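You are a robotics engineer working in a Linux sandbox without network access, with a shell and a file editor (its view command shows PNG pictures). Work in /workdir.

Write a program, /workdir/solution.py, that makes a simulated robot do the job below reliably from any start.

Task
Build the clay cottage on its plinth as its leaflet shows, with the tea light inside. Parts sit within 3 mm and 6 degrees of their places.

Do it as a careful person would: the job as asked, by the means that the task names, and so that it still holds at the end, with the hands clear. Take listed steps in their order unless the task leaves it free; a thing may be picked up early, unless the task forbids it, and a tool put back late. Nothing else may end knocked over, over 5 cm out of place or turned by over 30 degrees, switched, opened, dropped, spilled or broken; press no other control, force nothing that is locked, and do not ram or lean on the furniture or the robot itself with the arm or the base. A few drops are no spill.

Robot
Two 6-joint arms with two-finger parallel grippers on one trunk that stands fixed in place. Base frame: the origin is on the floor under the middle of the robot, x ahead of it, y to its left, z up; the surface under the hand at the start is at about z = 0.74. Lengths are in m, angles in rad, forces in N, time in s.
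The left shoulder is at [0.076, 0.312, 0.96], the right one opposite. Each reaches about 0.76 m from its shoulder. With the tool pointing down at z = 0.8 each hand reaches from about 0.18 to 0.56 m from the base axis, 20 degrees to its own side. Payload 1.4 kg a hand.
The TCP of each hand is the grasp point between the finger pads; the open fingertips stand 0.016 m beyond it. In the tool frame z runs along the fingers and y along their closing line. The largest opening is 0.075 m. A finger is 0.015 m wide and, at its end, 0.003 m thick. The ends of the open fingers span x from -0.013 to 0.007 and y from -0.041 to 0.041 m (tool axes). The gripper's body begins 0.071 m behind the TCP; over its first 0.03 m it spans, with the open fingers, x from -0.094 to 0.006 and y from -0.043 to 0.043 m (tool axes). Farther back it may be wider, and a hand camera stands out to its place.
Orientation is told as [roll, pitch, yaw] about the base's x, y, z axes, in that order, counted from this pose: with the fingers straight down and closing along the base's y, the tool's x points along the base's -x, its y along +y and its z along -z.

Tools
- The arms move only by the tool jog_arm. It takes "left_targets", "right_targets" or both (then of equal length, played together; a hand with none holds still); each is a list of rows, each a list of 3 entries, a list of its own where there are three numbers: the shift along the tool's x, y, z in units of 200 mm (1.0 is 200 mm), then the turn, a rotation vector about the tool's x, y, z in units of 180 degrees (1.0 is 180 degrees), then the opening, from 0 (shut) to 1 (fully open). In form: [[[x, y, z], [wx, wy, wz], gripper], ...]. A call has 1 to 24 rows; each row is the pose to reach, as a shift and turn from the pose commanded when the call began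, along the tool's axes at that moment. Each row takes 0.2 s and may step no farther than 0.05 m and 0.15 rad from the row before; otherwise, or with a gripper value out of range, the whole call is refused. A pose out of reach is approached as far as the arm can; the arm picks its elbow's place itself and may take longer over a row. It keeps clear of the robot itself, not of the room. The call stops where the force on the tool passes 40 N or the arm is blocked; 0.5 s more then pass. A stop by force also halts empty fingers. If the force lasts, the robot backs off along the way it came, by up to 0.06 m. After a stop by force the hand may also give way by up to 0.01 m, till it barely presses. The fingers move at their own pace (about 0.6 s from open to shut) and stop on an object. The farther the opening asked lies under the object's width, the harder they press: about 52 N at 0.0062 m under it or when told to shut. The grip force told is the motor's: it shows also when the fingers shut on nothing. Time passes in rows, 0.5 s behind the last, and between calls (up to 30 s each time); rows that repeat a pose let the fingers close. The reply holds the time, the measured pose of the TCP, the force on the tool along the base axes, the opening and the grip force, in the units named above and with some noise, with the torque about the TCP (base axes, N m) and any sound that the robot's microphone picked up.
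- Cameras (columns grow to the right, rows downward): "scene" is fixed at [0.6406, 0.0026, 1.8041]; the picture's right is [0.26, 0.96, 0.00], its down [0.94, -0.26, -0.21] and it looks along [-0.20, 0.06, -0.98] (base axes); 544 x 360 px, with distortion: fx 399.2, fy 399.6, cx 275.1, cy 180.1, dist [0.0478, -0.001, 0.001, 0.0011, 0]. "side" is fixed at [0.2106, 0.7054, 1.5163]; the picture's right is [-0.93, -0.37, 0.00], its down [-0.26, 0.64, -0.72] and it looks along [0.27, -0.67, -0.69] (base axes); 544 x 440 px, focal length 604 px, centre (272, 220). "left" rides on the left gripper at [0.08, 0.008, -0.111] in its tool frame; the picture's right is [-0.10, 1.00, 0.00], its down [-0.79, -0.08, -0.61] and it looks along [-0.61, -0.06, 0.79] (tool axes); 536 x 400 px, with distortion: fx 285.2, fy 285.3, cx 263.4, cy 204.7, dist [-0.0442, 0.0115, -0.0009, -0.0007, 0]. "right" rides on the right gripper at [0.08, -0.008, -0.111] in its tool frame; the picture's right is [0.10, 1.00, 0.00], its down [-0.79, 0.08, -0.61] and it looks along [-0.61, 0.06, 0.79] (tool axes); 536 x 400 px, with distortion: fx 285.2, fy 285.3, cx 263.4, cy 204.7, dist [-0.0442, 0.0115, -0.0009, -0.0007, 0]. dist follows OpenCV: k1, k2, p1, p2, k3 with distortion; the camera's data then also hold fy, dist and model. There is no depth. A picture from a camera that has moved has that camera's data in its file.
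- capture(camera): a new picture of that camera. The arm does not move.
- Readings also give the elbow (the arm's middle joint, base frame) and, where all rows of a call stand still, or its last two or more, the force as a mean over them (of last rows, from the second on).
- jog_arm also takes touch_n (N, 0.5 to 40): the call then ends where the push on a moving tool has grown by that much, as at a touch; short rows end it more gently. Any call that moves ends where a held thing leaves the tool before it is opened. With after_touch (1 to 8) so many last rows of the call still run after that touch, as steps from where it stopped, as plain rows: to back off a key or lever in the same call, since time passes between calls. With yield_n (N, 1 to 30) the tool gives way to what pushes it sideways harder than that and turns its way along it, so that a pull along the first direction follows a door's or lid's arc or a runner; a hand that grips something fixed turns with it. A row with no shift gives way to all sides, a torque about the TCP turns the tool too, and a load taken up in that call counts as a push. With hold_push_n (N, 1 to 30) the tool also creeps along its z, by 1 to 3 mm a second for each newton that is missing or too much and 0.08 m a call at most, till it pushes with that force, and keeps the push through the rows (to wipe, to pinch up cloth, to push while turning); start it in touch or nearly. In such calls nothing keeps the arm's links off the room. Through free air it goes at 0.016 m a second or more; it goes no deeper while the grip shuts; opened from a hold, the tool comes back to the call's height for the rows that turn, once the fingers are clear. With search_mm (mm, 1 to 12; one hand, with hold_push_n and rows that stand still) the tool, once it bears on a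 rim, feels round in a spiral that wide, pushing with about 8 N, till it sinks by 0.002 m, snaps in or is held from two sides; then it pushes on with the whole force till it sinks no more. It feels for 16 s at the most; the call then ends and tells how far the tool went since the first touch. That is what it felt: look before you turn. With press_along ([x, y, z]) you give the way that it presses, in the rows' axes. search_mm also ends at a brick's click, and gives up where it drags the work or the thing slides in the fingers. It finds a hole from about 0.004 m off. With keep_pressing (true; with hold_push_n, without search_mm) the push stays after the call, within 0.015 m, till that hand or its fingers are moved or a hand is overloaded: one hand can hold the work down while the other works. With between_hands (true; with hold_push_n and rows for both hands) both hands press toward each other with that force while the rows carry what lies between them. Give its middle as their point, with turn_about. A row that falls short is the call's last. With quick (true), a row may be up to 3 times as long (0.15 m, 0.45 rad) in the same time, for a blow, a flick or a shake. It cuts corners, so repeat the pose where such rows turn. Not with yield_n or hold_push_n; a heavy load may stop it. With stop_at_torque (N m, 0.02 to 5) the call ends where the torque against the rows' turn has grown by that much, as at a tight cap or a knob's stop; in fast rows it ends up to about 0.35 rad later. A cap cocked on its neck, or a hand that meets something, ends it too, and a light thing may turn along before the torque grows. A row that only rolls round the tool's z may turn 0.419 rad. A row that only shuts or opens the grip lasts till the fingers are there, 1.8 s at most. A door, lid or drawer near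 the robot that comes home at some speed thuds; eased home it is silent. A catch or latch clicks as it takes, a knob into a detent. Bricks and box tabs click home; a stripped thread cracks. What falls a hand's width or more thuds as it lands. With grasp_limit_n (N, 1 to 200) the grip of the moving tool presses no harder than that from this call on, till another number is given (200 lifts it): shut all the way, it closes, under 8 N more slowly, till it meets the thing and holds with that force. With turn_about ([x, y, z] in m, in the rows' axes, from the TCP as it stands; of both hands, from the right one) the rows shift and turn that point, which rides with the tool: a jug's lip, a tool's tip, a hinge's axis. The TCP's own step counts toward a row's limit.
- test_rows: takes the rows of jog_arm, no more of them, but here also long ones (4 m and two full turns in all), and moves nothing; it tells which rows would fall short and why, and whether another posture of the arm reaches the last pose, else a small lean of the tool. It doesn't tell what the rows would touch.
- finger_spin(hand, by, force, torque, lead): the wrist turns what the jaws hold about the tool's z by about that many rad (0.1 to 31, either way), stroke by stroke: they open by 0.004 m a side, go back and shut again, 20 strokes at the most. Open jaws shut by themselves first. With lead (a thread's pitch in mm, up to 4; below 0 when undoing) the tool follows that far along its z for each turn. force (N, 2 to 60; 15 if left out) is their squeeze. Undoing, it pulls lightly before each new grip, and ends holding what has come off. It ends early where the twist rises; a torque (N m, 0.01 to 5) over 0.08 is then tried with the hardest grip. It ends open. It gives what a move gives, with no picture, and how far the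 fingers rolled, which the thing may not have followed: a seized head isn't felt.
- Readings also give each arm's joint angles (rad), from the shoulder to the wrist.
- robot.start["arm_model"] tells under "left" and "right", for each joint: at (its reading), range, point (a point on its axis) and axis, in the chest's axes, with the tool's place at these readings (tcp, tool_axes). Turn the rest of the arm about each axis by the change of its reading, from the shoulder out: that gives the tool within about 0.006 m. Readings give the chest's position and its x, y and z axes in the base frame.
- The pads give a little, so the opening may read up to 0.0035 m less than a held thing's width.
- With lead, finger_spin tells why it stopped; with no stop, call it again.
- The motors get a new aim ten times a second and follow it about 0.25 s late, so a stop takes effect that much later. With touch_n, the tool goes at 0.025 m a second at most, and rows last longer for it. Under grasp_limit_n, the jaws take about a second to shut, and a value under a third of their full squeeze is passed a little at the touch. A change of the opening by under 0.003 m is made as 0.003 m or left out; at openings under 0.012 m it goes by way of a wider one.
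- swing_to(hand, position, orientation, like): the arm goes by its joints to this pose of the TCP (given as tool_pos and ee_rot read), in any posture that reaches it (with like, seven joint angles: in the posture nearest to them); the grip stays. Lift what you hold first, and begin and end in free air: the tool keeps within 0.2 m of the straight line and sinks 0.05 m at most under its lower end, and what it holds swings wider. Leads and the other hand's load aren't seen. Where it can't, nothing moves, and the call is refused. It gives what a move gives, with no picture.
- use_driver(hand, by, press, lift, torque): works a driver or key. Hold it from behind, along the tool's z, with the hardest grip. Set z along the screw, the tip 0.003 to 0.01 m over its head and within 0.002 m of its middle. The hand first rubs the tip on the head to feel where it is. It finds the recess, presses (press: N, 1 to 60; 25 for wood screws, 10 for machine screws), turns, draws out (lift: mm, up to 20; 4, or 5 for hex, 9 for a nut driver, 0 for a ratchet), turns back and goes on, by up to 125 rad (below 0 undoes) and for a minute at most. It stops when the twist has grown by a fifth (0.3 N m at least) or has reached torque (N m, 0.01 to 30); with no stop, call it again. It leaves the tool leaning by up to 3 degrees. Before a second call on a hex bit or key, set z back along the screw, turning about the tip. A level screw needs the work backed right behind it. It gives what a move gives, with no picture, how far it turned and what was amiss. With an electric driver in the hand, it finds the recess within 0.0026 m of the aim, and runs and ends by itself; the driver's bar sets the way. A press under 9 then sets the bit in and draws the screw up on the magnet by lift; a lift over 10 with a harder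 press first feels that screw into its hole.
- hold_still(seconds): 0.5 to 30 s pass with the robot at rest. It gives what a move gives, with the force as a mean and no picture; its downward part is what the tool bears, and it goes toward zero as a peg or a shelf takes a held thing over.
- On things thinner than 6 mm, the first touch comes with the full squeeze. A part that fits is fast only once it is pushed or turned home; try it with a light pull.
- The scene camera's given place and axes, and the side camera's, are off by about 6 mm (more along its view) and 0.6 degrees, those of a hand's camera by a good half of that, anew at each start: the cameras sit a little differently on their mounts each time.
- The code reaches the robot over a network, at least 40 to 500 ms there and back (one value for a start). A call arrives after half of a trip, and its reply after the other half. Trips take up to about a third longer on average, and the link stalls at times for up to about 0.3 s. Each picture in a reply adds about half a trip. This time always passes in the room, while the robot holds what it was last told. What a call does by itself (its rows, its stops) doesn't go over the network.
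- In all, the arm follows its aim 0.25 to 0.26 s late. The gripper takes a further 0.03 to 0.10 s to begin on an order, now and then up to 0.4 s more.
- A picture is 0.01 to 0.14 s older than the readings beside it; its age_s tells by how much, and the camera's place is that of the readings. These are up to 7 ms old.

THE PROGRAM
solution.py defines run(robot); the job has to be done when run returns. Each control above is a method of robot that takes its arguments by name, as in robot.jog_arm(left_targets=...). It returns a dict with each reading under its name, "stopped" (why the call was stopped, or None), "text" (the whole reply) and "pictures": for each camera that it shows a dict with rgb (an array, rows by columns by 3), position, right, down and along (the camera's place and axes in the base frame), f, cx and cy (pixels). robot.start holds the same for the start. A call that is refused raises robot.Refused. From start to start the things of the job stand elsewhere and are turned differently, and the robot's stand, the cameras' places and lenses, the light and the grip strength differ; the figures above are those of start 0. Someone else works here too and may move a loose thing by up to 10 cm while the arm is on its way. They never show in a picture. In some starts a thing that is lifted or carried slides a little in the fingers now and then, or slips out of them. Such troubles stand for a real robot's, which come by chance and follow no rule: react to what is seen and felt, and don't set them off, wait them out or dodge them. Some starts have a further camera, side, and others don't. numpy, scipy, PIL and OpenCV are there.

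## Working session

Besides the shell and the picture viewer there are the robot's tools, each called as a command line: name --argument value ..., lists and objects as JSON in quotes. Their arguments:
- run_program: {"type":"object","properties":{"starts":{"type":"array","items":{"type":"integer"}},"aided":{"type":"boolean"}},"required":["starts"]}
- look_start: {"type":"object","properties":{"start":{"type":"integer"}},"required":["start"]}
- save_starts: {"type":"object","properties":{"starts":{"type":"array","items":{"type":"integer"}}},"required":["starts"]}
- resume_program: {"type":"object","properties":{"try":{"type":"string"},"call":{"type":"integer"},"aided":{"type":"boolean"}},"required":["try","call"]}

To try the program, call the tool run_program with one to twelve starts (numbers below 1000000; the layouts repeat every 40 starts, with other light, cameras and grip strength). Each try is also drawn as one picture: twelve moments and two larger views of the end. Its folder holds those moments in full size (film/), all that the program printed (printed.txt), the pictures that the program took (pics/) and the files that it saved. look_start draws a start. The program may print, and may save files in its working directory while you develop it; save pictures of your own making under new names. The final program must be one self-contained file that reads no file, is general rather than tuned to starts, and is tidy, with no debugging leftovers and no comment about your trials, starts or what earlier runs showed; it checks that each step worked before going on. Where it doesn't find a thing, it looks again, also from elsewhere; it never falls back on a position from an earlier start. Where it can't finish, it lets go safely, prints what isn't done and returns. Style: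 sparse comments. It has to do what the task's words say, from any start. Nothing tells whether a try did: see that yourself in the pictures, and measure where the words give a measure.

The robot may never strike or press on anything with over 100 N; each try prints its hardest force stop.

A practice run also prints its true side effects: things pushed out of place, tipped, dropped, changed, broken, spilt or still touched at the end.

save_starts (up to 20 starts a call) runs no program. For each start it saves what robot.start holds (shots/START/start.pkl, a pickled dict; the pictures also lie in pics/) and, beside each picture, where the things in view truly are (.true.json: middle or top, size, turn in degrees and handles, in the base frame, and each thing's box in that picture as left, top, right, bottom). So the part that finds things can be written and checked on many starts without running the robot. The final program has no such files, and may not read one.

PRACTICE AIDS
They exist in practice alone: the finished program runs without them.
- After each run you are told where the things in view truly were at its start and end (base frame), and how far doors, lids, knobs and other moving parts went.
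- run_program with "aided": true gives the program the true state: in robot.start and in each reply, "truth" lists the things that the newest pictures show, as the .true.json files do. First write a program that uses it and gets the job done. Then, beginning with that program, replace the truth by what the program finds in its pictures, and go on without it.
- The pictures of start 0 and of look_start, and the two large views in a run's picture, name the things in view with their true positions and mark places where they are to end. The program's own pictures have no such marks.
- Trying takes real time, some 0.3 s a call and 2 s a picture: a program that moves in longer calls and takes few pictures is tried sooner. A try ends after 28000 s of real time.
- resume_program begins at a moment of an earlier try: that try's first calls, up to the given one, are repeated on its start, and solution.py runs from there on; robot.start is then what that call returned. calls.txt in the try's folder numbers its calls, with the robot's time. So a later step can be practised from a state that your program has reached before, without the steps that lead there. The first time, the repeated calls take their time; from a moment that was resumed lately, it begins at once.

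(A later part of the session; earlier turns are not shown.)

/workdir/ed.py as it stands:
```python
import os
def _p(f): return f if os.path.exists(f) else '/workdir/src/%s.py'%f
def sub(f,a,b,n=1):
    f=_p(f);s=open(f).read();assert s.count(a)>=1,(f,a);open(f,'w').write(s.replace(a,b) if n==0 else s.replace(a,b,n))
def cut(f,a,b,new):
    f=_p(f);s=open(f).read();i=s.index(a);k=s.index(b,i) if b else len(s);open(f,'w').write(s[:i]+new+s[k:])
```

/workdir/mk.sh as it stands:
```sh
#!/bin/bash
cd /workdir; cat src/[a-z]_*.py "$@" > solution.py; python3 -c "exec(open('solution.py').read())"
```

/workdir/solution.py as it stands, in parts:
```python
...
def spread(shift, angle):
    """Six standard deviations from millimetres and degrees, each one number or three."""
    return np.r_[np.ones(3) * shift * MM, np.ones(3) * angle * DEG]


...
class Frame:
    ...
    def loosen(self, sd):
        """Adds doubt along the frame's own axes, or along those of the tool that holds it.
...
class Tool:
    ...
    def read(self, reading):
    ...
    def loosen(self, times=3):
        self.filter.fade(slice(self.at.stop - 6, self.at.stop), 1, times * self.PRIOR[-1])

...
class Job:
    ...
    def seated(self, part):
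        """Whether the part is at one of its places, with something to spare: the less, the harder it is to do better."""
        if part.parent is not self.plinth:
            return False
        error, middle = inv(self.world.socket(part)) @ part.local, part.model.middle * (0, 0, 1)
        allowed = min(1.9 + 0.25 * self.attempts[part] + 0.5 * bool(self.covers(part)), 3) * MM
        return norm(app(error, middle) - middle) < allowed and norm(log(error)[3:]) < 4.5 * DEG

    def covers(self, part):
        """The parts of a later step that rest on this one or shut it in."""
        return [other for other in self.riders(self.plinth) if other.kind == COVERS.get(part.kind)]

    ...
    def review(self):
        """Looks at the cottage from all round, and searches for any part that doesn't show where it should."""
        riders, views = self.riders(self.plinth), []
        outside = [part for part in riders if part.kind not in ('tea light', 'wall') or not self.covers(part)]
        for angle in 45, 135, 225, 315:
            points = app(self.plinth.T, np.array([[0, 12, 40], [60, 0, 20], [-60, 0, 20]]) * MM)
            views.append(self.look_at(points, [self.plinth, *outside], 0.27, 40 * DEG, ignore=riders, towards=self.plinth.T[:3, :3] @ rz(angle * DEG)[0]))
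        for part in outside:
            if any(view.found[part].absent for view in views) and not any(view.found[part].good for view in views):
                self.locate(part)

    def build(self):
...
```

```bash
cd /workdir && pkill -f oracle.py; ./mk.sh dev_live.py; cat chk.py; python chk.py runs/029_* 2>&1 | cut -c1-260; grep -n "STRAIGHTEN\|straightened\|DONE\|final ro\|final ri\|TROUBLE\|REVIEW" runs/029_start46/log.txt | sed -n 8,80p | cut -c1-120
```

```text
# chk.py RUNS : true end errors (aided logs)
exec(open('/workdir/errs.py').read().split("if __name__")[0])
for d in sorted(sum([glob.glob('/workdir/runs/'+a+'*') for a in sys.argv[1:]],[])):
    S=pickle.load(open(d+'/log.pkl','rb'));last={}
    for e in S[-8:]:
        names={x['name'] for x in e['truth'] or []}
        for n in names:
            l=[x for x in e['truth'] if x['name']==n]
            if len(l)>=len(last.get(n,[])): last[n]=l
    pl=last['cottage plinth'][0];out=[]
    for kind in PLACES:
        V=MODELS[kind].verts;m=(V.min(0)+V.max(0))/2
        for t in last.get(TN.get(kind,kind),[]):
            c=rz(pl['yaw']*DEG).T@(np.array(t['centre'])-pl['centre'])+(0,0,-0.007)
            def mid(P): W=app(P,V);return (W.min(0)+W.max(0))/2
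            g=min((c-app(P,m) for P in PLACES[kind]),key=norm)*1e3
            out.append('%s %.1f/%d'%(kind[:3],norm(g) if kind!='roof' else g[1],t['tilt']))
    print(d[-11:],' '.join(out))
217: 720 REVIEW
229: 770   final roof 1 [-226.2 -3.1 -247.0 -35.8 -20.9 112.7]
230: 770   final roof 2 [-133.0 -125.9 -181.4 26.5 -27.9 -84.2]
231: 770   final ridge [170.7 -141.4 -80.1 0.1 0.1 3.2]
234: 770   final round tree [226.9 -148.7 -1.5 -0.1 -0.1 3.2]
259: 824 DONE roof 1 [0.2 -2.3 0.0 -0.0 0.1 -0.2] False
263: 824 STRAIGHTEN roof 1 [0.3 -2.5 0.0 -0.0 0.1 -0.2]
277: 860   straightened True [-0.1 8.0 -0.1 -0.1 0.2 0.1]
281: 860 STRAIGHTEN roof 1 [-0.1 8.2 -0.2 -0.1 0.4 0.1]
282: 860   straightened False [-0.1 8.2 -0.2 -0.1 0.4 0.1]
312: 930 DONE roof 1 [-0.4 1.6 -0.2 0.2 0.8 0.4] True
316: 937 STRAIGHTEN window gable [0.1 0.5 0.0 6.6 0.1 0.1]
330:1002   straightened True [-0.1 0.3 0.0 0.4 0.0 0.1]
356:1073 DONE roof 2 [93.2 160.1 -23.3 5.0 -35.5 -15.7] False
360:1080 STRAIGHTEN doorway gable [0.1 -0.8 0.1 -5.0 0.1 -0.1]
373:1131   straightened True [0.2 -0.2 -0.0 -1.1 0.0 0.1]
398:1197 DONE roof 2 [0.3 0.2 0.0 -0.1 0.7 0.1] True
402:1204 STRAIGHTEN window gable [0.3 0.8 0.0 4.7 0.2 0.1]
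403:1204   straightened False [0.3 0.8 0.0 4.7 0.2 0.1]
432:1283 DONE roof 1 [18.3 -157.7 -76.1 0.4 -34.2 0.3] False
457:1350 DONE roof 1 [-0.6 -0.8 -0.6 -0.1 1.4 0.4] True
458:1350 REVIEW
470:1413   final roof 1 [-0.4 -0.8 -0.3 0.1 1.4 0.3]
471:1413   final roof 2 [0.1 0.7 0.2 -0.1 1.0 -0.1]
472:1413   final ridge [171.2 -141.4 -80.5 0.0 0.2 3.3]
475:1413   final round tree [227.2 -148.8 -2.1 -0.4 -0.1 3.2]
500:1511 DONE ridge [0.2 -0.8 -0.2 -0.4 -0.1 0.2] True
501:1511 REVIEW
513:1563   final roof 1 [-0.1 -0.3 -0.3 0.0 -0.1 0.4]
514:1563   final roof 2 [0.4 0.5 0.0 -0.4 1.1 -0.2]
515:1563   final ridge [0.1 -0.8 -0.2 -0.4 0.1 0.2]
518:1563   final round tree [227.3 -148.5 -1.8 0.1 -0.1 3.2]
544:1631 DONE chimney [-2.2 0.1 0.0 0.3 0.0 0.4] True
569:1733 DONE poplar [-0.1 -0.1 -0.3 0.4 0.5 0.0] True
596:1813 DONE round tree [0.1 0.0 0.0 0.2 -1.3 0.3] True
600:1825 STRAIGHTEN ridge [1.0 -2.7 -0.0 -0.5 0.0 0.2]
612:1875   straightened True [0.8 -0.3 0.7 0.2 0.1 0.1]
616:1875 STRAIGHTEN chimney [-2.8 -0.3 -0.5 -0.1 0.7 0.4]
617:1875   straightened False [-2.8 -0.3 -0.5 -0.1 0.7 0.4]
642:1950 DONE chimney [0.6 -0.9 -0.4 0.2 -0.3 0.0] True
643:1950 REVIEW
655:2010   final roof 1 [0.2 -1.7 -0.3 -0.5 -0.2 -0.2]
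656:2010   final roof 2 [0.2 2.4 -0.1 0.3 -0.1 0.4]
657:2010   final ridge [0.8 0.7 -0.2 0.8 0.2 0.1]
660:2010   final round tree [-0.3 -0.5 0.2 0.3 -0.6 0.3]
```

```bash
cd /workdir && python chk.py 029_ 2>&1 | cut -c1-260; sed -n 240,282p runs/029_start46/log.txt | cut -c1-200
```

```text
29_start104 tea 0.7/0 doo 1.1/0 win 1.4/0 wal 0.7/0 wal 1.0/0 fen 1.2/0 doo 1.1/0 roo -0.1/35 roo 1.0/35 rid 0.8/0 chi 0.7/0 pop 1.1/0 rou 1.0/0
29_start116 tea 1.4/0 doo 0.9/0 win 0.4/0 wal 1.1/0 wal 1.5/0 fen 1.3/0 doo 1.3/0 roo 1.7/35 roo 0.3/35 rid 0.9/0 chi 0.9/0 pop 0.6/0 rou 0.8/0
29_start148 tea 1.6/0 doo 0.6/0 win 0.8/0 wal 1.0/0 wal 0.6/0 fen 0.7/0 doo 0.7/0 roo 0.8/35 roo 0.8/35 rid 0.8/0 chi 0.8/0 pop 0.6/0 rou 0.4/0
029_start42 tea 1.1/0 doo 0.7/0 win 0.4/0 wal 0.7/0 wal 0.8/0 fen 0.7/0 doo 0.8/0 roo -0.7/35 roo -1.3/35 rid 1.4/0 chi 2.2/0 pop 0.4/0 rou 0.9/0
029_start44 tea 1.3/0 doo 1.0/0 win 1.1/0 wal 1.3/0 wal 1.8/0 fen 0.1/0 doo 1.3/0 roo -0.5/35 roo -0.5/35 rid 0.5/0 chi 0.4/0 pop 0.9/0 rou 1.1/0
029_start46 tea 1.1/0 doo 1.9/2 win 1.1/0 wal 1.3/0 wal 1.0/0 fen 0.9/0 doo 1.4/0 roo -3.5/35 roo -2.6/35 rid 2.0/0 chi 2.2/0 pop 0.7/0 rou 1.7/0
029_start48 tea 0.8/0 doo 0.5/0 win 1.4/0 wal 0.9/0 wal 0.6/0 fen 0.5/0 doo 0.9/0 roo 0.1/35 roo 2.2/35 rid 1.8/0 chi 2.0/0 pop 1.0/0 rou 0.8/0
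029_start50 tea 0.4/0 doo 0.3/0 win 0.8/0 wal 0.8/0 wal 1.6/0 fen 0.2/0 doo 175.1/19 roo -39.8/0 roo 97.6/0 rid 170.4/0 chi 214.9/0 pop 162.3/0 rou 341.6/0
029_start76 tea 1.3/0 doo 1.0/0 win 0.3/0 wal 0.5/0 wal 0.7/0 fen 0.2/0 doo 1.0/0 roo -2.6/35 roo -1.8/35 rid 1.2/0 chi 1.1/0 pop 1.5/0 rou 0.2/0
029_start81 tea 0.4/0 doo 1.2/0 win 0.7/0 wal 1.6/0 wal 1.3/0 fen 1.2/0 doo 0.6/0 roo 221.7/0 roo -1.4/35 rid 209.8/0 chi 257.4/0 pop 359.8/0 rou 291.7/0
029_start94 tea 2.1/0 doo 0.7/0 win 1.4/0 wal 1.5/0 wal 1.6/0 fen 1.3/0 doo 1.0/0 roo -0.7/35 roo 2.3/35 rid 1.4/0 chi 199.5/89 pop 352.2/0 rou 264.3/0
029_start97 tea 0.6/0 doo 0.8/0 win 1.6/1 wal 1.2/0 wal 1.8/0 fen 0.9/0 doo 1.3/0 roo 1.5/35 roo 0.3/35 rid 1.8/0 chi 2.5/0 pop 1.2/0 rou 1.0/0
 793   #150 R to[0.0 -0.8 0.3 0.0 0.2 0.0] lag[3.8 0.1 2. ] PL:157/1.00/1.00 r1:291/0.98/0.94
 796   SHUT r1 [ 1.8 -0.8  1.5] [-0.3  0.6 -0.2]
 796   gripped 19.1 of 20.0
 800   #151 R  lag[ 2.3 -0.2 -3.9] PL:392/0.96/1.00 r1:239/1.00/0.94 MOVED r1[1.8 -0.1 0.9 -0.1 0.0 -0.4]
 800 PLACE roof 1 in hand [0.1 -0.1 -0.1 -0.1 0.6 -0.4] pitch 28
 804   #152 L at[-31.5 -3.7 63.6 -1.0 -1.1 -0.5]  PL:491/0.93/1.00 r1:228/0.72/1.00
 804   #153 R at[-31.8 -4.2 62.7 -1.0 -1.1 -0.2] lag[-1.4  0.3 -5.4] PL:240/0.89/0.99 r1:254/0.97/0.96
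 809   #154 L at[1.2 -1.7 15.0 -0.4 -0.8 -0.2]  PL:494/0.93/1.00 r1:243/0.62/0.96
 809   #155 R at[1.4 -1.1 14.1 -0.2 -0.7 -0.1] lag[0.3 2.4 2.6] PL:222/0.94/1.00 r1:253/0.95/0.96
 809 INSERT roof 1 5
 812   #156 L at[-5.0 1.1 5.6 0.2 0.0 0.2]  PL:491/0.92/1.00 r1:221/0.80/0.95
 812   #157 R at[-5.2 1.4 4.7 0.2 0.1 0.3] lag[0.1 0.  1.5] PL:201/0.91/1.00 r1:254/0.97/0.96
 817   #158 L at[-5.0 1.3 0.7 0.4 -0.4 0.4]  PL:492/0.92/1.00 r1:223/0.78/0.96
 817   #159 R at[-5.4 0.3 -0.4 0.2 0.5 0.5] lag[-1.   1.5 -1.3] PL:201/0.91/1.00 r1:254/0.95/0.96
 817   FEEL r1 0/1/0 (-5.2 1.4 4.7 t0.1 l-0.2) (-4.6 1.7 2.1 t0.7 l-0.3) seen (-5.4 0.3 -0.4 t0.5 l-0.2) pl 0.1
 817 IN r1 5 1
 821   OPEN r1 [-0.5 -0.6  0.5] [-0.8  1.5 -0.2]
 824   #160 L at[0.4 -0.2 -0.0 0.2 0.2 0.3]  PL:490/0.88/1.00 r1:244/0.71/0.85 MOVED r1[5.7 -0.5 0.4 -0.1 -0.3 -0.2]
 824   #161 R at[0.2 -2.3 0.0 -0.0 0.1 -0.2] lag[ 0.   1.9 -0.8] PL:159/0.89/0.97 r1:327/0.92/0.92 MOVED gD[0.2 -0.4 0.5 -2.7 -0.3 0.1] MOVED r1[-0.2 -2.1 0.1 -0.2 -0.0 -0.5]
 824 DONE roof 1 [0.2 -2.3 0.0 -0.0 0.1 -0.2] False
 824 LOCATE roof 1 True
 824   #162 R at[0.3 -2.5 0.0 -0.0 0.1 -0.2]  PL:159/0.91/1.00 r1:330/0.98/0.96
 824   found roof 1 [442.  18. 814.] -89
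 824 STRAIGHTEN roof 1 [0.3 -2.5 0.0 -0.0 0.1 -0.2]
 824 GRASP roof 1 right cost 0.8 pitch 13 [442.  18. 814.] take [-2.  0. 25.]
 842   #163 R at[0.2 -2.6 0.0 -0.0 0.1 -0.2] lag[0.6 1.6 2.6] PL:224/0.96/1.00 r1:260/0.96/0.96
 844   #164 R at[0.3 -2.6 0.0 -0.0 0.1 -0.3] lag[1.1 1.4 1.9] PL:212/0.96/1.00 r1:261/0.96/0.96
 845   #165 R at[0.3 -2.7 -0.1 -0.0 0.1 -0.2] lag[-0.5  1.9 -3.1] PL:224/0.94/1.00 r1:246/0.96/0.96
 847   #166 R at[0.3 -2.7 -0.2 -0.0 0.2 -0.2] lag[-0.5  1.5 -1.6] PL:228/0.96/1.00 r1:288/0.98/0.96
 849   #167 R at[0.3 -2.6 -0.3 -0.0 0.3 -0.2] lag[-1.1  1.9 -1.5] PL:225/0.96/1.00 r1:288/0.98/0.95
 850   #168 R at[0.3 -2.5 -0.3 -0.0 0.3 -0.2] lag[-0.3  2.3  1.7] PL:226/0.95/1.00 r1:287/0.92/0.95
 853   SHUT r1 [ 0.1 -0.9  1. ] [-0.3  0.4 -0.2]
 853   gripped 19.0 of 20.0
 857   OPEN r1 [-0.  0. -0.] [ 0.6 -1.  -0.6]
 860 LOCATE roof 1 True
 860   #169 R at[-0.1 8.0 -0.1 -0.1 0.2 0.1]  PL:220/0.96/1.00 r1:275/0.94/0.90 MOVED r1[-0.1 8.0 -0.1 -0.1 0.2 0.1]
 860   found roof 1 [453.  19. 813.] -88
 860   straightened True [-0.1 8.0 -0.1 -0.1 0.2 0.1]
 860 LOCATE roof 1 True
 860   #170 R at[-0.1 8.2 -0.2 -0.1 0.4 0.1]  PL:233/0.95/1.00 r1:275/0.96/0.96
 860   found roof 1 [453.  19. 813.] -88
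 860 STRAIGHTEN roof 1 [-0.1 8.2 -0.2 -0.1 0.4 0.1]
 860   straightened False [-0.1 8.2 -0.2 -0.1 0.4 0.1]
```

```bash
cd /workdir && cat > t.py <<'E'
from ed import *
sub('i_job',"min(1.9 + 0.25 * self.attempts[part] + 0.5 * bool(self.covers(part)), 3)","min(1.9 + 0.2 * self.attempts[part] + 0.4 * bool(self.covers(part)), 3)")
sub('i_job','''        for angle in 45, 135, 225, 315:
''','''        for part in outside:
            part.loosen(spread((0.3, 1, 0.3), 0.3) if part.kind in ('roof', 'ridge') else spread(0.3, 0.7))
        for angle in 45, 135, 225, 315:
''')
E
python t.py; ./mk.sh dev_live.py; python -m pyflakes solution.py 2>/dev/null | head; python -c "import ast;ast.parse(open('solution.py').read())"; cp -r src src_old10
```

```text
(no output)
```

run_program --starts '[121,134,130,144,126,156,129,155,140,151,122,159]' --aided true

```text
start 121: the program ran to its end; ended at 1619 s after 804 calls; force stops 0; side effects: none; picture: runs/035_start121/film.png
truly, at the start (base frame, m): cottage plinth middle [0.489, 0.015, 0.747], turned -82.0 degrees; doorway gable middle [0.576, 0.322, 0.789], turned -89.0 degrees; window gable middle [0.579, 0.218, 0.789], turned -89.0 degrees; side wall middle [0.521, 0.321, 0.773], turned -89.0 degrees; side wall middle [0.524, 0.217, 0.773], turned -89.0 degrees; clay door middle [0.469, 0.215, 0.768], turned -89.0 degrees; clay fence middle [0.466, 0.319, 0.763], turned -89.0 degrees; roof half middle [0.642, 0.065, 0.752], turned 9.0 degrees; roof half middle [0.577, -0.198, 0.752], turned -140.0 degrees; roof ridge middle [0.376, -0.176, 0.756], turned -106.0 degrees; chimney middle [0.363, -0.221, 0.763], turned -106.0 degrees; poplar tree middle [0.351, -0.264, 0.78], turned -106.0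 degrees; round tree middle [0.338, -0.307, 0.766], turned -106.0 degrees; battery tea light middle [0.348, -0.035, 0.758], turned 27.0 degrees; peg board middle [0.358, -0.24, 0.747], turned -106.0 degrees; slotted board middle [0.523, 0.269, 0.747], turned -89.0 degrees
truly, at the end (base frame, m): cottage plinth middle [0.405, 0.016, 0.747], turned -58.0 degrees; doorway gable middle [0.388, 0.004, 0.789], turned 122.0 degrees; window gable middle [0.444, 0.039, 0.789], turned -58.0 degrees; side wall middle [0.398, 0.051, 0.773], turned 32.0 degrees; side wall middle [0.433, -0.007, 0.773], turned 32.0 degrees; clay door middle [0.364, 0.008, 0.768], turned 32.0 degrees; clay fence middle [0.409, -0.061, 0.763], turned 123.0 degrees; roof half middle [0.4, 0.047, 0.822], turned 122.0 degrees; roof half middle [0.431, -0.003, 0.822], turned -58.0 degrees; roof ridge middle [0.416, 0.021, 0.836], turned -58.0 degrees; chimney middle [0.416, 0.021, 0.855], turned -158.0 degrees; poplar tree middle [0.392, 0.101, 0.782], turned -22.0 degrees; round tree middle [0.471, -0.038, 0.768], turned -58.0 degrees; battery tea light middle [0.416, 0.023, 0.767], turned -130.0 degrees; clock movement middle [0.392, -0.511, 0.774], turned -98.0 degrees; clock case middle [0.499, -0.68, 0.755], turned -90.0 degrees
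Trying again: the roof slipped out of the fingers.
The cottage is built.

start 134: the program ran to its end; ended at 1395 s after 704 calls; force stops 0; side effects: none; picture: runs/035_start134/film.png
truly, at the start (base frame, m): cottage plinth middle [0.322, 0.024, 0.747], turned -94.0 degrees; doorway gable middle [0.505, 0.317, 0.789], turned -91.0 degrees; window gable middle [0.502, 0.212, 0.789], turned -91.0 degrees; side wall middle [0.45, 0.317, 0.773], turned -91.0 degrees; side wall middle [0.447, 0.213, 0.773], turned -91.0 degrees; clay door middle [0.392, 0.214, 0.768], turned -91.0 degrees; clay fence middle [0.395, 0.318, 0.763], turned -91.0 degrees; roof half middle [0.485, 0.066, 0.752], turned -84.0 degrees; roof half middle [0.536, -0.141, 0.752], turned -77.0 degrees; roof ridge middle [0.36, -0.176, 0.756], turned -71.0 degrees; chimney middle [0.375, -0.22, 0.763], turned -71.0 degrees; poplar tree middle [0.39, -0.263, 0.78], turned -71.0 degrees; round tree middle [0.404, -0.306, 0.766], turned -71.0 degrees; battery tea light middle [0.32, 0.256, 0.758], turned 146.0 degrees; peg board middle [0.382, -0.239, 0.747], turned -71.0 degrees; slotted board middle [0.448, 0.265, 0.747], turned -91.0 degrees
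truly, at the end (base frame, m): cottage plinth middle [0.355, -0.012, 0.747], turned -56.0 degrees; doorway gable middle [0.338, -0.024, 0.789], turned 124.0 degrees; window gable middle [0.393, 0.013, 0.789], turned -56.0 degrees; side wall middle [0.385, -0.034, 0.773], turned -146.0 degrees; side wall middle [0.346, 0.022, 0.773], turned 34.0 degrees; clay door middle [0.314, -0.021, 0.768], turned -147.0 degrees; clay fence middle [0.36, -0.089, 0.763], turned -56.0 degrees; roof half middle [0.382, -0.03, 0.822], turned -56.0 degrees; roof half middle [0.35, 0.02, 0.822], turned 124.0 degrees; roof ridge middle [0.366, -0.006, 0.836], turned -56.0 degrees; chimney middle [0.366, -0.006, 0.855], turned -176.0 degrees; poplar tree middle [0.339, 0.073, 0.782], turned -56.0 degrees; round tree middle [0.422, -0.064, 0.768], turned -76.0 degrees; battery tea light middle [0.366, -0.006, 0.767], turned -109.0 degrees; clock movement middle [0.342, -0.511, 0.774], turned -98.0 degrees; clock case middle [0.449, -0.68, 0.755], turned -90.0 degrees
The cottage is built.

start 130: the program ran to its end; ended at 1650 s after 844 calls; force stops 0; side effects: none; picture: runs/035_start130/film.png
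truly, at the start (base frame, m): cottage plinth middle [0.554, 0.07, 0.747], turned -179.0 degrees; doorway gable middle [0.601, 0.353, 0.789], turned -73.0 degrees; window gable middle [0.632, 0.253, 0.789], turned -73.0 degrees; side wall middle [0.549, 0.337, 0.773], turned -73.0 degrees; side wall middle [0.579, 0.237, 0.773], turned -73.0 degrees; clay door middle [0.527, 0.221, 0.768], turned -73.0 degrees; clay fence middle [0.496, 0.32, 0.763], turned -73.0 degrees; roof half middle [0.65, -0.068, 0.752], turned 62.0 degrees; roof half middle [0.68, -0.243, 0.752], turned 84.0 degrees; roof ridge middle [0.468, -0.085, 0.756], turned -80.0 degrees; chimney middle [0.477, -0.131, 0.763], turned -80.0 degrees; poplar tree middle [0.485, -0.175, 0.78], turned -80.0 degrees; round tree middle [0.493, -0.22, 0.766], turned -80.0 degrees; battery tea light middle [0.363, 0.077, 0.758], turned -52.0 degrees; clock movement middle [0.442, -0.461, 0.774], turned -98.0 degrees; slotted board middle [0.564, 0.287, 0.747], turned -73.0 degrees
truly, at the end (base frame, m): cottage plinth middle [0.431, 0.046, 0.747], turned 168.0 degrees; doorway gable middle [0.435, 0.067, 0.789], turned -13.0 degrees; window gable middle [0.421, 0.002, 0.789], turned -12.0 degrees; side wall middle [0.46, 0.028, 0.773], turned -102.0 degrees; side wall middle [0.394, 0.043, 0.773], turned -103.0 degrees; clay door middle [0.454, 0.081, 0.768], turned 78.0 degrees; clay fence middle [0.374, 0.098, 0.763], turned -13.0 degrees; roof half middle [0.457, 0.029, 0.822], turned -12.0 degrees; roof half middle [0.399, 0.04, 0.822], turned 168.0 degrees; roof ridge middle [0.428, 0.034, 0.836], turned -13.0 degrees; chimney middle [0.427, 0.033, 0.855], turned -152.0 degrees; poplar tree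 middle [0.501, -0.004, 0.782], turned -172.0 degrees; round tree middle [0.346, 0.037, 0.768], turned -52.0 degrees; battery tea light middle [0.427, 0.035, 0.767], turned 175.0 degrees; clock movement middle [0.442, -0.461, 0.774], turned -98.0 degrees; clock case middle [0.549, -0.63, 0.755], turned -90.0 degrees
The cottage is built.

start 144: the program ran to its end; ended at 1583 s after 734 calls; force stops 0; side effects: none; picture: runs/035_start144/film.png
truly, at the start (base frame, m): cottage plinth middle [0.326, 0.074, 0.747], turned -145.0 degrees; doorway gable middle [0.402, 0.369, 0.789], turned -85.0 degrees; window gable middle [0.411, 0.265, 0.789], turned -85.0 degrees; side wall middle [0.347, 0.364, 0.773], turned -85.0 degrees; side wall middle [0.356, 0.26, 0.773], turned -85.0 degrees; clay door middle [0.301, 0.255, 0.768], turned -85.0 degrees; clay fence middle [0.292, 0.359, 0.763], turned -85.0 degrees; roof half middle [0.502, -0.086, 0.752], turned -172.0 degrees; roof half middle [0.544, -0.251, 0.752], turned -87.0 degrees; roof ridge middle [0.334, -0.12, 0.756], turned -100.0 degrees; chimney middle [0.327, -0.167, 0.763], turned -100.0 degrees; poplar tree middle [0.319, -0.211, 0.78], turned -100.0 degrees; round tree middle [0.311, -0.256, 0.766], turned -100.0 degrees; battery tea light middle [0.527, 0.04, 0.758], turned -81.0 degrees; peg board middle [0.323, -0.187, 0.747], turned -100.0 degrees; slotted board middle [0.351, 0.312, 0.747], turned -85.0 degrees
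truly, at the end (base frame, m): cottage plinth middle [0.37, 0.058, 0.747], turned -44.0 degrees; doorway gable middle [0.357, 0.043, 0.789], turned 135.0 degrees; window gable middle [0.403, 0.089, 0.789], turned -45.0 degrees; side wall middle [0.356, 0.09, 0.773], turned -135.0 degrees; side wall middle [0.403, 0.042, 0.773], turned 45.0 degrees; clay door middle [0.332, 0.041, 0.768], turned -135.0 degrees; clay fence middle [0.392, -0.016, 0.763], turned -44.0 degrees; roof half middle [0.4, 0.045, 0.822], turned -45.0 degrees; roof half middle [0.359, 0.087, 0.822], turned 135.0 degrees; roof ridge middle [0.38, 0.066, 0.836], turned 135.0 degrees; chimney middle [0.38, 0.066, 0.855], turned -25.0 degrees; poplar tree middle [0.338, 0.138, 0.782], turned 135.0 degrees; round tree middle [0.447, 0.021, 0.768], turned -44.0 degrees; battery tea light middle [0.38, 0.067, 0.767], turned 31.0 degrees; clock movement middle [0.292, -0.461, 0.774], turned -98.0 degrees; clock case middle [0.399, -0.63, 0.755], turned -90.0 degrees
Trying again: the roof has missed its place.
The cottage is built.

start 126: the program ran to its end; ended at 1489 s after 726 calls; force stops 0; side effects: none; picture: runs/035_start126/film.png
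truly, at the start (base frame, m): cottage plinth middle [0.435, 0.06, 0.747], turned -85.0 degrees; doorway gable middle [0.486, 0.35, 0.789], turned -98.0 degrees; window gable middle [0.471, 0.247, 0.789], turned -98.0 degrees; side wall middle [0.431, 0.358, 0.773], turned -98.0 degrees; side wall middle [0.417, 0.255, 0.773], turned -98.0 degrees; clay door middle [0.362, 0.263, 0.768], turned -98.0 degrees; clay fence middle [0.377, 0.366, 0.763], turned -98.0 degrees; roof half middle [0.587, -0.118, 0.752], turned 7.0 degrees; roof half middle [0.473, -0.241, 0.752], turned -148.0 degrees; roof ridge middle [0.319, -0.121, 0.756], turned -82.0 degrees; chimney middle [0.325, -0.168, 0.763], turned -82.0 degrees; poplar tree middle [0.332, -0.212, 0.78], turned -82.0 degrees; round tree middle [0.338, -0.257, 0.766], turned -82.0 degrees; battery tea light middle [0.581, 0.145, 0.758], turned -19.0 degrees; peg board middle [0.328, -0.188, 0.747], turned -82.0 degrees; slotted board middle [0.424, 0.306, 0.747], turned -98.0 degrees
truly, at the end (base frame, m): cottage plinth middle [0.434, 0.06, 0.747], turned -85.0 degrees; doorway gable middle [0.414, 0.058, 0.789], turned 94.0 degrees; window gable middle [0.479, 0.063, 0.789], turned 95.0 degrees; side wall middle [0.45, 0.027, 0.773], turned -175.0 degrees; side wall middle [0.444, 0.095, 0.773], turned 4.0 degrees; clay door middle [0.394, 0.073, 0.768], turned -176.0 degrees; clay fence middle [0.401, -0.009, 0.763], turned 94.0 degrees; roof half middle [0.445, 0.09, 0.822], turned 95.0 degrees; roof half middle [0.45, 0.031, 0.822], turned -85.0 degrees; roof ridge middle [0.446, 0.06, 0.836], turned 94.0 degrees; chimney middle [0.446, 0.06, 0.855], turned -166.0 degrees; poplar tree middle [0.462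, 0.142, 0.782], turned -85.0 degrees; round tree middle [0.468, -0.018, 0.768], turned -46.0 degrees; battery tea light middle [0.447, 0.061, 0.767], turned -47.0 degrees; clock movement middle [0.342, -0.461, 0.774], turned -98.0 degrees; clock case middle [0.449, -0.63, 0.755], turned -90.0 degrees
The cottage is built.

start 156: the program ran to its end; ended at 1667 s after 818 calls; force stops 0; side effects: none; picture: runs/035_start156/film.png
truly, at the start (base frame, m): cottage plinth middle [0.439, -0.036, 0.747], turned 75.0 degrees; doorway gable middle [0.464, 0.274, 0.789], turned -87.0 degrees; window gable middle [0.47, 0.169, 0.789], turned -87.0 degrees; side wall middle [0.409, 0.271, 0.773], turned -87.0 degrees; side wall middle [0.415, 0.167, 0.773], turned -87.0 degrees; clay door middle [0.36, 0.164, 0.768], turned -87.0 degrees; clay fence middle [0.355, 0.268, 0.763], turned -87.0 degrees; roof half middle [0.485, -0.238, 0.752], turned -80.0 degrees; roof half middle [0.204, -0.302, 0.752], turned 165.0 degrees; roof ridge middle [0.327, -0.227, 0.756], turned -88.0 degrees; chimney middle [0.329, -0.274, 0.763], turned -88.0 degrees; poplar tree middle [0.331, -0.319, 0.78], turned -88.0 degrees; round tree middle [0.333, -0.364, 0.766], turned -88.0 degrees; battery tea light middle [0.202, 0.126, 0.758], turned 58.0 degrees; peg board middle [0.33, -0.294, 0.747], turned -88.0 degrees; slotted board middle [0.412, 0.219, 0.747], turned -87.0 degrees
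truly, at the end (base frame, m): cottage plinth middle [0.391, -0.02, 0.747], turned 72.0 degrees; doorway gable middle [0.412, -0.026, 0.789], turned -108.0 degrees; window gable middle [0.349, -0.006, 0.789], turned -108.0 degrees; side wall middle [0.39, 0.017, 0.773], turned -18.0 degrees; side wall middle [0.369, -0.048, 0.773], turned -18.0 degrees; clay door middle [0.424, -0.047, 0.768], turned -18.0 degrees; clay fence middle [0.448, 0.031, 0.763], turned -108.0 degrees; roof half middle [0.39, 0.012, 0.822], turned 72.0 degrees; roof half middle [0.371, -0.044, 0.822], turned -108.0 degrees; roof ridge middle [0.38, -0.017, 0.836], turned -108.0 degrees; chimney middle [0.38, -0.017, 0.855], turned -128.0 degrees; poplar tree middle [0.335, -0.085, 0.782], turned 104.0 degrees; round tree middle [0.391, 0.065, 0.768], turned 32.0 degrees; battery tea light middle [0.38, -0.017, 0.767], turned -31.0 degrees; clock movement middle [0.292, -0.561, 0.774], turned -98.0 degrees; sunflower dial middle [0.439, -0.515, 0.749], turned -80.0 degrees
Trying again: the tea light sits badly in the fingers.
The cottage is built.

start 129: the program ran to its end; ended at 1720 s after 809 calls; force stops 0; side effects: none; picture: runs/035_start129/film.png
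truly, at the start (base frame, m): cottage plinth middle [0.537, 0.067, 0.747], turned -169.0 degrees; doorway gable middle [0.652, 0.326, 0.789], turned -102.0 degrees; window gable middle [0.631, 0.223, 0.789], turned -102.0 degrees; side wall middle [0.598, 0.336, 0.773], turned -102.0 degrees; side wall middle [0.577, 0.234, 0.773], turned -102.0 degrees; clay door middle [0.523, 0.245, 0.768], turned -102.0 degrees; clay fence middle [0.544, 0.347, 0.763], turned -102.0 degrees; roof half middle [0.672, -0.097, 0.752], turned 72.0 degrees; roof half middle [0.679, -0.21, 0.752], turned -81.0 degrees; roof ridge middle [0.441, -0.094, 0.756], turned -60.0 degrees; chimney middle [0.465, -0.134, 0.763], turned -60.0 degrees; poplar tree middle [0.487, -0.173, 0.78], turned -60.0 degrees; round tree middle [0.51, -0.212, 0.766], turned -60.0 degrees; battery tea light middle [0.445, 0.262, 0.758], turned -3.0 degrees; clock movement middle [0.442, -0.461, 0.774], turned -98.0 degrees; sunflower dial middle [0.589, -0.415, 0.749], turned -80.0 degrees
truly, at the end (base frame, m): cottage plinth middle [0.395, 0.076, 0.747], turned 150.0 degrees; doorway gable middle [0.405, 0.095, 0.789], turned 150.0 degrees; window gable middle [0.372, 0.038, 0.789], turned 150.0 degrees; side wall middle [0.417, 0.048, 0.773], turned 60.0 degrees; side wall middle [0.358, 0.083, 0.773], turned 60.0 degrees; clay door middle [0.429, 0.103, 0.768], turned 60.0 degrees; clay fence middle [0.357, 0.143, 0.763], turned 150.0 degrees; roof half middle [0.363, 0.081, 0.822], turned 150.0 degrees; roof half middle [0.414, 0.051, 0.822], turned -30.0 degrees; roof ridge middle [0.387, 0.065, 0.836], turned -30.0 degrees; chimney middle [0.387, 0.065, 0.855], turned -130.0 degrees; poplar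 tree middle [0.446, 0.007, 0.782], turned 170.0 degrees; round tree middle [0.312, 0.094, 0.768], turned 150.0 degrees; battery tea light middle [0.388, 0.067, 0.767], turned -13.0 degrees; clock movement middle [0.442, -0.461, 0.774], turned -98.0 degrees; clock case middle [0.549, -0.63, 0.755], turned -90.0 degrees
The cottage is built.

start 155: the program ran to its end; ended at 1986 s after 880 calls; force stops 0; side effects: none; picture: runs/035_start155/film.png
truly, at the start (base frame, m): cottage plinth middle [0.46, 0.038, 0.747], turned 15.0 degrees; doorway gable middle [0.638, 0.326, 0.789], turned -84.0 degrees; window gable middle [0.649, 0.222, 0.789], turned -84.0 degrees; side wall middle [0.583, 0.32, 0.773], turned -84.0 degrees; side wall middle [0.594, 0.216, 0.773], turned -84.0 degrees; clay door middle [0.54, 0.21, 0.768], turned -84.0 degrees; clay fence middle [0.528, 0.314, 0.763], turned -84.0 degrees; roof half middle [0.653, -0.066, 0.752], turned 15.0 degrees; roof half middle [0.635, -0.186, 0.752], turned 169.0 degrees; roof ridge middle [0.417, -0.172, 0.756], turned -80.0 degrees; chimney middle [0.425, -0.218, 0.763], turned -80.0 degrees; poplar tree middle [0.433, -0.263, 0.78], turned -80.0 degrees; round tree middle [0.441, -0.307, 0.766], turned -80.0 degrees; battery tea light middle [0.405, 0.172, 0.758], turned -74.0 degrees; clock movement middle [0.442, -0.511, 0.774], turned -98.0 degrees; peg board middle [0.429, -0.238, 0.747], turned -80.0 degrees
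truly, at the end (base frame, m): cottage plinth middle [0.405, -0.001, 0.747], turned -46.0 degrees; doorway gable middle [0.39, -0.016, 0.789], turned 134.0 degrees; window gable middle [0.438, 0.029, 0.789], turned -46.0 degrees; side wall middle [0.438, -0.017, 0.773], turned -136.0 degrees; side wall middle [0.39, 0.031, 0.773], turned 44.0 degrees; clay door middle [0.365, -0.016, 0.768], turned -136.0 degrees; clay fence middle [0.423, -0.075, 0.763], turned 134.0 degrees; roof half middle [0.434, -0.014, 0.822], turned -47.0 degrees; roof half middle [0.394, 0.029, 0.822], turned 133.0 degrees; roof ridge middle [0.414, 0.006, 0.836], turned -46.0 degrees; chimney middle [0.414, 0.006, 0.855], turned -127.0 degrees; poplar tree middle [0.374, 0.08, 0.782], turned -46.0 degrees; round tree middle [0.48, -0.041, 0.768], turned -46.0 degrees; battery tea light middle [0.414, 0.006, 0.767], turned 98.0 degrees; clock movement middle [0.442, -0.511, 0.774], turned -98.0 degrees; clock case middle [0.549, -0.68, 0.755], turned -90.0 degrees
The cottage is built.

start 140: the program ran to its end; ended at 1845 s after 851 calls; force stops 0; side effects: none; picture: runs/035_start140/film.png
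truly, at the start (base frame, m): cottage plinth middle [0.454, -0.076, 0.747], turned -25.0 degrees; doorway gable middle [0.527, 0.23, 0.789], turned -91.0 degrees; window gable middle [0.526, 0.126, 0.789], turned -91.0 degrees; side wall middle [0.472, 0.23, 0.773], turned -91.0 degrees; side wall middle [0.471, 0.126, 0.773], turned -91.0 degrees; clay door middle [0.416, 0.127, 0.768], turned -91.0 degrees; clay fence middle [0.417, 0.231, 0.763], turned -91.0 degrees; roof half middle [0.58, -0.242, 0.752], turned -111.0 degrees; roof half middle [0.618, -0.336, 0.752], turned 71.0 degrees; roof ridge middle [0.445, -0.267, 0.756], turned -88.0 degrees; chimney middle [0.447, -0.314, 0.763], turned -88.0 degrees; poplar tree middle [0.448, -0.359, 0.78], turned -88.0 degrees; round tree middle [0.45, -0.404, 0.766], turned -88.0 degrees; battery tea light middle [0.646, 0.08, 0.758], turned -82.0 degrees; peg board middle [0.447, -0.334, 0.747], turned -88.0 degrees; slotted board middle [0.472, 0.178, 0.747], turned -91.0 degrees
truly, at the end (base frame, m): cottage plinth middle [0.383, -0.046, 0.747], turned -66.0 degrees; doorway gable middle [0.364, -0.056, 0.789], turned -66.0 degrees; window gable middle [0.425, -0.029, 0.789], turned -66.0 degrees; side wall middle [0.38, -0.011, 0.773], turned 24.0 degrees; side wall middle [0.408, -0.074, 0.773], turned 24.0 degrees; clay door middle [0.341, -0.047, 0.768], turned -156.0 degrees; clay fence middle [0.375, -0.123, 0.763], turned 114.0 degrees; roof half middle [0.408, -0.069, 0.822], turned -66.0 degrees; roof half middle [0.382, -0.016, 0.822], turned 114.0 degrees; roof ridge middle [0.396, -0.043, 0.836], turned -66.0 degrees; chimney middle [0.396, -0.043, 0.855], turned -47.0 degrees; poplar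 tree middle [0.383, 0.039, 0.782], turned -66.0 degrees; round tree middle [0.441, -0.11, 0.768], turned -26.0 degrees; battery tea light middle [0.395, -0.042, 0.767], turned -107.0 degrees; clock movement middle [0.392, -0.611, 0.774], turned -98.0 degrees; peg board middle [0.447, -0.334, 0.747], turned -88.0 degrees
Trying again: the ridge is not where it was.
The cottage is built.

start 151: the program ran to its end; ended at 1756 s after 709 calls; force stops 0; side effects: none; picture: runs/035_start151/film.png
truly, at the start (base frame, m): cottage plinth middle [0.391, 0.089, 0.747], turned -166.0 degrees; doorway gable middle [0.42, 0.363, 0.789], turned -88.0 degrees; window gable middle [0.423, 0.259, 0.789], turned -88.0 degrees; side wall middle [0.365, 0.361, 0.773], turned -88.0 degrees; side wall middle [0.368, 0.257, 0.773], turned -88.0 degrees; clay door middle [0.313, 0.256, 0.768], turned -88.0 degrees; clay fence middle [0.31, 0.36, 0.763], turned -88.0 degrees; roof half middle [0.52, -0.162, 0.752], turned 22.0 degrees; roof half middle [0.67, -0.165, 0.752], turned -115.0 degrees; roof ridge middle [0.341, -0.112, 0.756], turned -101.0 degrees; chimney middle [0.333, -0.158, 0.763], turned -101.0 degrees; poplar tree middle [0.324, -0.202, 0.78], turned -101.0 degrees; round tree middle [0.316, -0.247, 0.766], turned -101.0 degrees; battery tea light middle [0.216, -0.111, 0.758], turned 94.0 degrees; slotted board middle [0.366, 0.309, 0.747], turned -88.0 degrees; peg board middle [0.329, -0.178, 0.747], turned -101.0 degrees
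truly, at the end (base frame, m): cottage plinth middle [0.403, 0.082, 0.747], turned 151.0 degrees; doorway gable middle [0.413, 0.101, 0.789], turned -29.0 degrees; window gable middle [0.381, 0.043, 0.789], turned -29.0 degrees; side wall middle [0.367, 0.088, 0.773], turned 61.0 degrees; side wall middle [0.427, 0.055, 0.773], turned 61.0 degrees; clay door middle [0.436, 0.109, 0.768], turned 61.0 degrees; clay fence middle [0.363, 0.147, 0.763], turned 151.0 degrees; roof half middle [0.372, 0.087, 0.822], turned 151.0 degrees; roof half middle [0.422, 0.056, 0.822], turned -29.0 degrees; roof ridge middle [0.396, 0.071, 0.836], turned 151.0 degrees; chimney middle [0.396, 0.071, 0.855], turned -89.0 degrees; poplar tree middle [0.456, 0.014, 0.782], turned 132.0 degrees; round tree middle [0.32, 0.097, 0.768], turned 112.0 degrees; battery tea light middle [0.397, 0.072, 0.767], turned -15.0 degrees; clock movement middle [0.292, -0.461, 0.774], turned -98.0 degrees; clock case middle [0.399, -0.63, 0.755], turned -90.0 degrees
The cottage is built.

start 122: the program ran to its end; ended at 1792 s after 853 calls; force stops 0; side effects: none; picture: runs/035_start122/film.png
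truly, at the start (base frame, m): cottage plinth middle [0.397, 0.016, 0.747], turned 174.0 degrees; doorway gable middle [0.564, 0.321, 0.789], turned -81.0 degrees; window gable middle [0.58, 0.217, 0.789], turned -81.0 degrees; side wall middle [0.51, 0.312, 0.773], turned -81.0 degrees; side wall middle [0.525, 0.209, 0.773], turned -81.0 degrees; clay door middle [0.471, 0.201, 0.768], turned -81.0 degrees; clay fence middle [0.456, 0.304, 0.763], turned -81.0 degrees; roof half middle [0.576, -0.009, 0.752], turned -49.0 degrees; roof half middle [0.567, -0.307, 0.752], turned -116.0 degrees; roof ridge middle [0.391, -0.168, 0.756], turned -68.0 degrees; chimney middle [0.409, -0.212, 0.763], turned -68.0 degrees; poplar tree middle [0.425, -0.254, 0.78], turned -68.0 degrees; round tree middle [0.442, -0.295, 0.766], turned -68.0 degrees; battery tea light middle [0.304, 0.195, 0.758], turned -98.0 degrees; peg board middle [0.416, -0.23, 0.747], turned -68.0 degrees; slotted board middle [0.518, 0.261, 0.747], turned -81.0 degrees
truly, at the end (base frame, m): cottage plinth middle [0.398, 0.02, 0.747], turned 128.0 degrees; doorway gable middle [0.414, 0.033, 0.789], turned -52.0 degrees; window gable middle [0.362, -0.007, 0.789], turned -52.0 degrees; side wall middle [0.367, 0.039, 0.773], turned 38.0 degrees; side wall middle [0.409, -0.014, 0.773], turned 38.0 degrees; clay door middle [0.439, 0.032, 0.768], turned 38.0 degrees; clay fence middle [0.387, 0.096, 0.763], turned -52.0 degrees; roof half middle [0.407, -0.01, 0.822], turned -52.0 degrees; roof half middle [0.371, 0.037, 0.822], turned 128.0 degrees; roof ridge middle [0.387, 0.012, 0.836], turned -52.0 degrees; chimney middle [0.387, 0.012, 0.855], turned -132.0 degrees; poplar tree middle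 [0.42, -0.064, 0.782], turned 128.0 degrees; round tree middle [0.327, 0.067, 0.768], turned -52.0 degrees; battery tea light middle [0.389, 0.013, 0.767], turned -110.0 degrees; clock movement middle [0.392, -0.511, 0.774], turned -98.0 degrees; clock case middle [0.499, -0.68, 0.755], turned -90.0 degrees
Trying again: the wall sits badly in the fingers.
Trying again: the roof is not where it was.
The cottage is built.

start 159: the program ran to its end; ended at 2182 s after 966 calls; force stops 0; side effects: none; picture: runs/035_start159/film.png
truly, at the start (base frame, m): cottage plinth middle [0.47, 0.031, 0.747], turned 160.0 degrees; doorway gable middle [0.618, 0.326, 0.789], turned -85.0 degrees; window gable middle [0.627, 0.222, 0.789], turned -85.0 degrees; side wall middle [0.563, 0.321, 0.773], turned -85.0 degrees; side wall middle [0.572, 0.217, 0.773], turned -85.0 degrees; clay door middle [0.518, 0.212, 0.768], turned -85.0 degrees; clay fence middle [0.508, 0.316, 0.763], turned -85.0 degrees; roof half middle [0.652, -0.019, 0.752], turned -17.0 degrees; roof half middle [0.752, -0.237, 0.752], turned 20.0 degrees; roof ridge middle [0.466, -0.121, 0.756], turned -94.0 degrees; chimney middle [0.462, -0.167, 0.763], turned -94.0 degrees; poplar tree middle [0.459, -0.212, 0.78], turned -94.0 degrees; round tree middle [0.455, -0.257, 0.766], turned -94.0 degrees; battery tea light middle [0.426, 0.303, 0.758], turned 20.0 degrees; clock movement middle [0.442, -0.511, 0.774], turned -98.0 degrees; sunflower dial middle [0.589, -0.465, 0.749], turned -80.0 degrees
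truly, at the end (base frame, m): cottage plinth middle [0.425, 0.032, 0.747], turned 160.0 degrees; doorway gable middle [0.432, 0.052, 0.789], turned -20.0 degrees; window gable middle [0.409, -0.01, 0.789], turned -20.0 degrees; side wall middle [0.389, 0.033, 0.773], turned -110.0 degrees; side wall middle [0.452, 0.01, 0.773], turned -110.0 degrees; clay door middle [0.453, 0.063, 0.768], turned 70.0 degrees; clay fence middle [0.376, 0.09, 0.763], turned -20.0 degrees; roof half middle [0.448, 0.011, 0.822], turned -20.0 degrees; roof half middle [0.75, -0.231, 0.752], turned 21.0 degrees; roof ridge middle [0.466, -0.121, 0.756], turned -94.0 degrees; chimney middle [0.462, -0.167, 0.763], turned -94.0 degrees; poplar tree middle [0.459, -0.212, 0.78], turned -94.0 degrees; round tree middle [0.455, -0.257, 0.766], turned -94.0 degrees; battery tea light middle [0.421, 0.02, 0.767], turned -41.0 degrees; clock movement middle [0.442, -0.511, 0.774], turned -98.0 degrees; clock case middle [0.549, -0.68, 0.755], turned -90.0 degrees
Not in place: roof 1, ridge, chimney, poplar, round tree.
```

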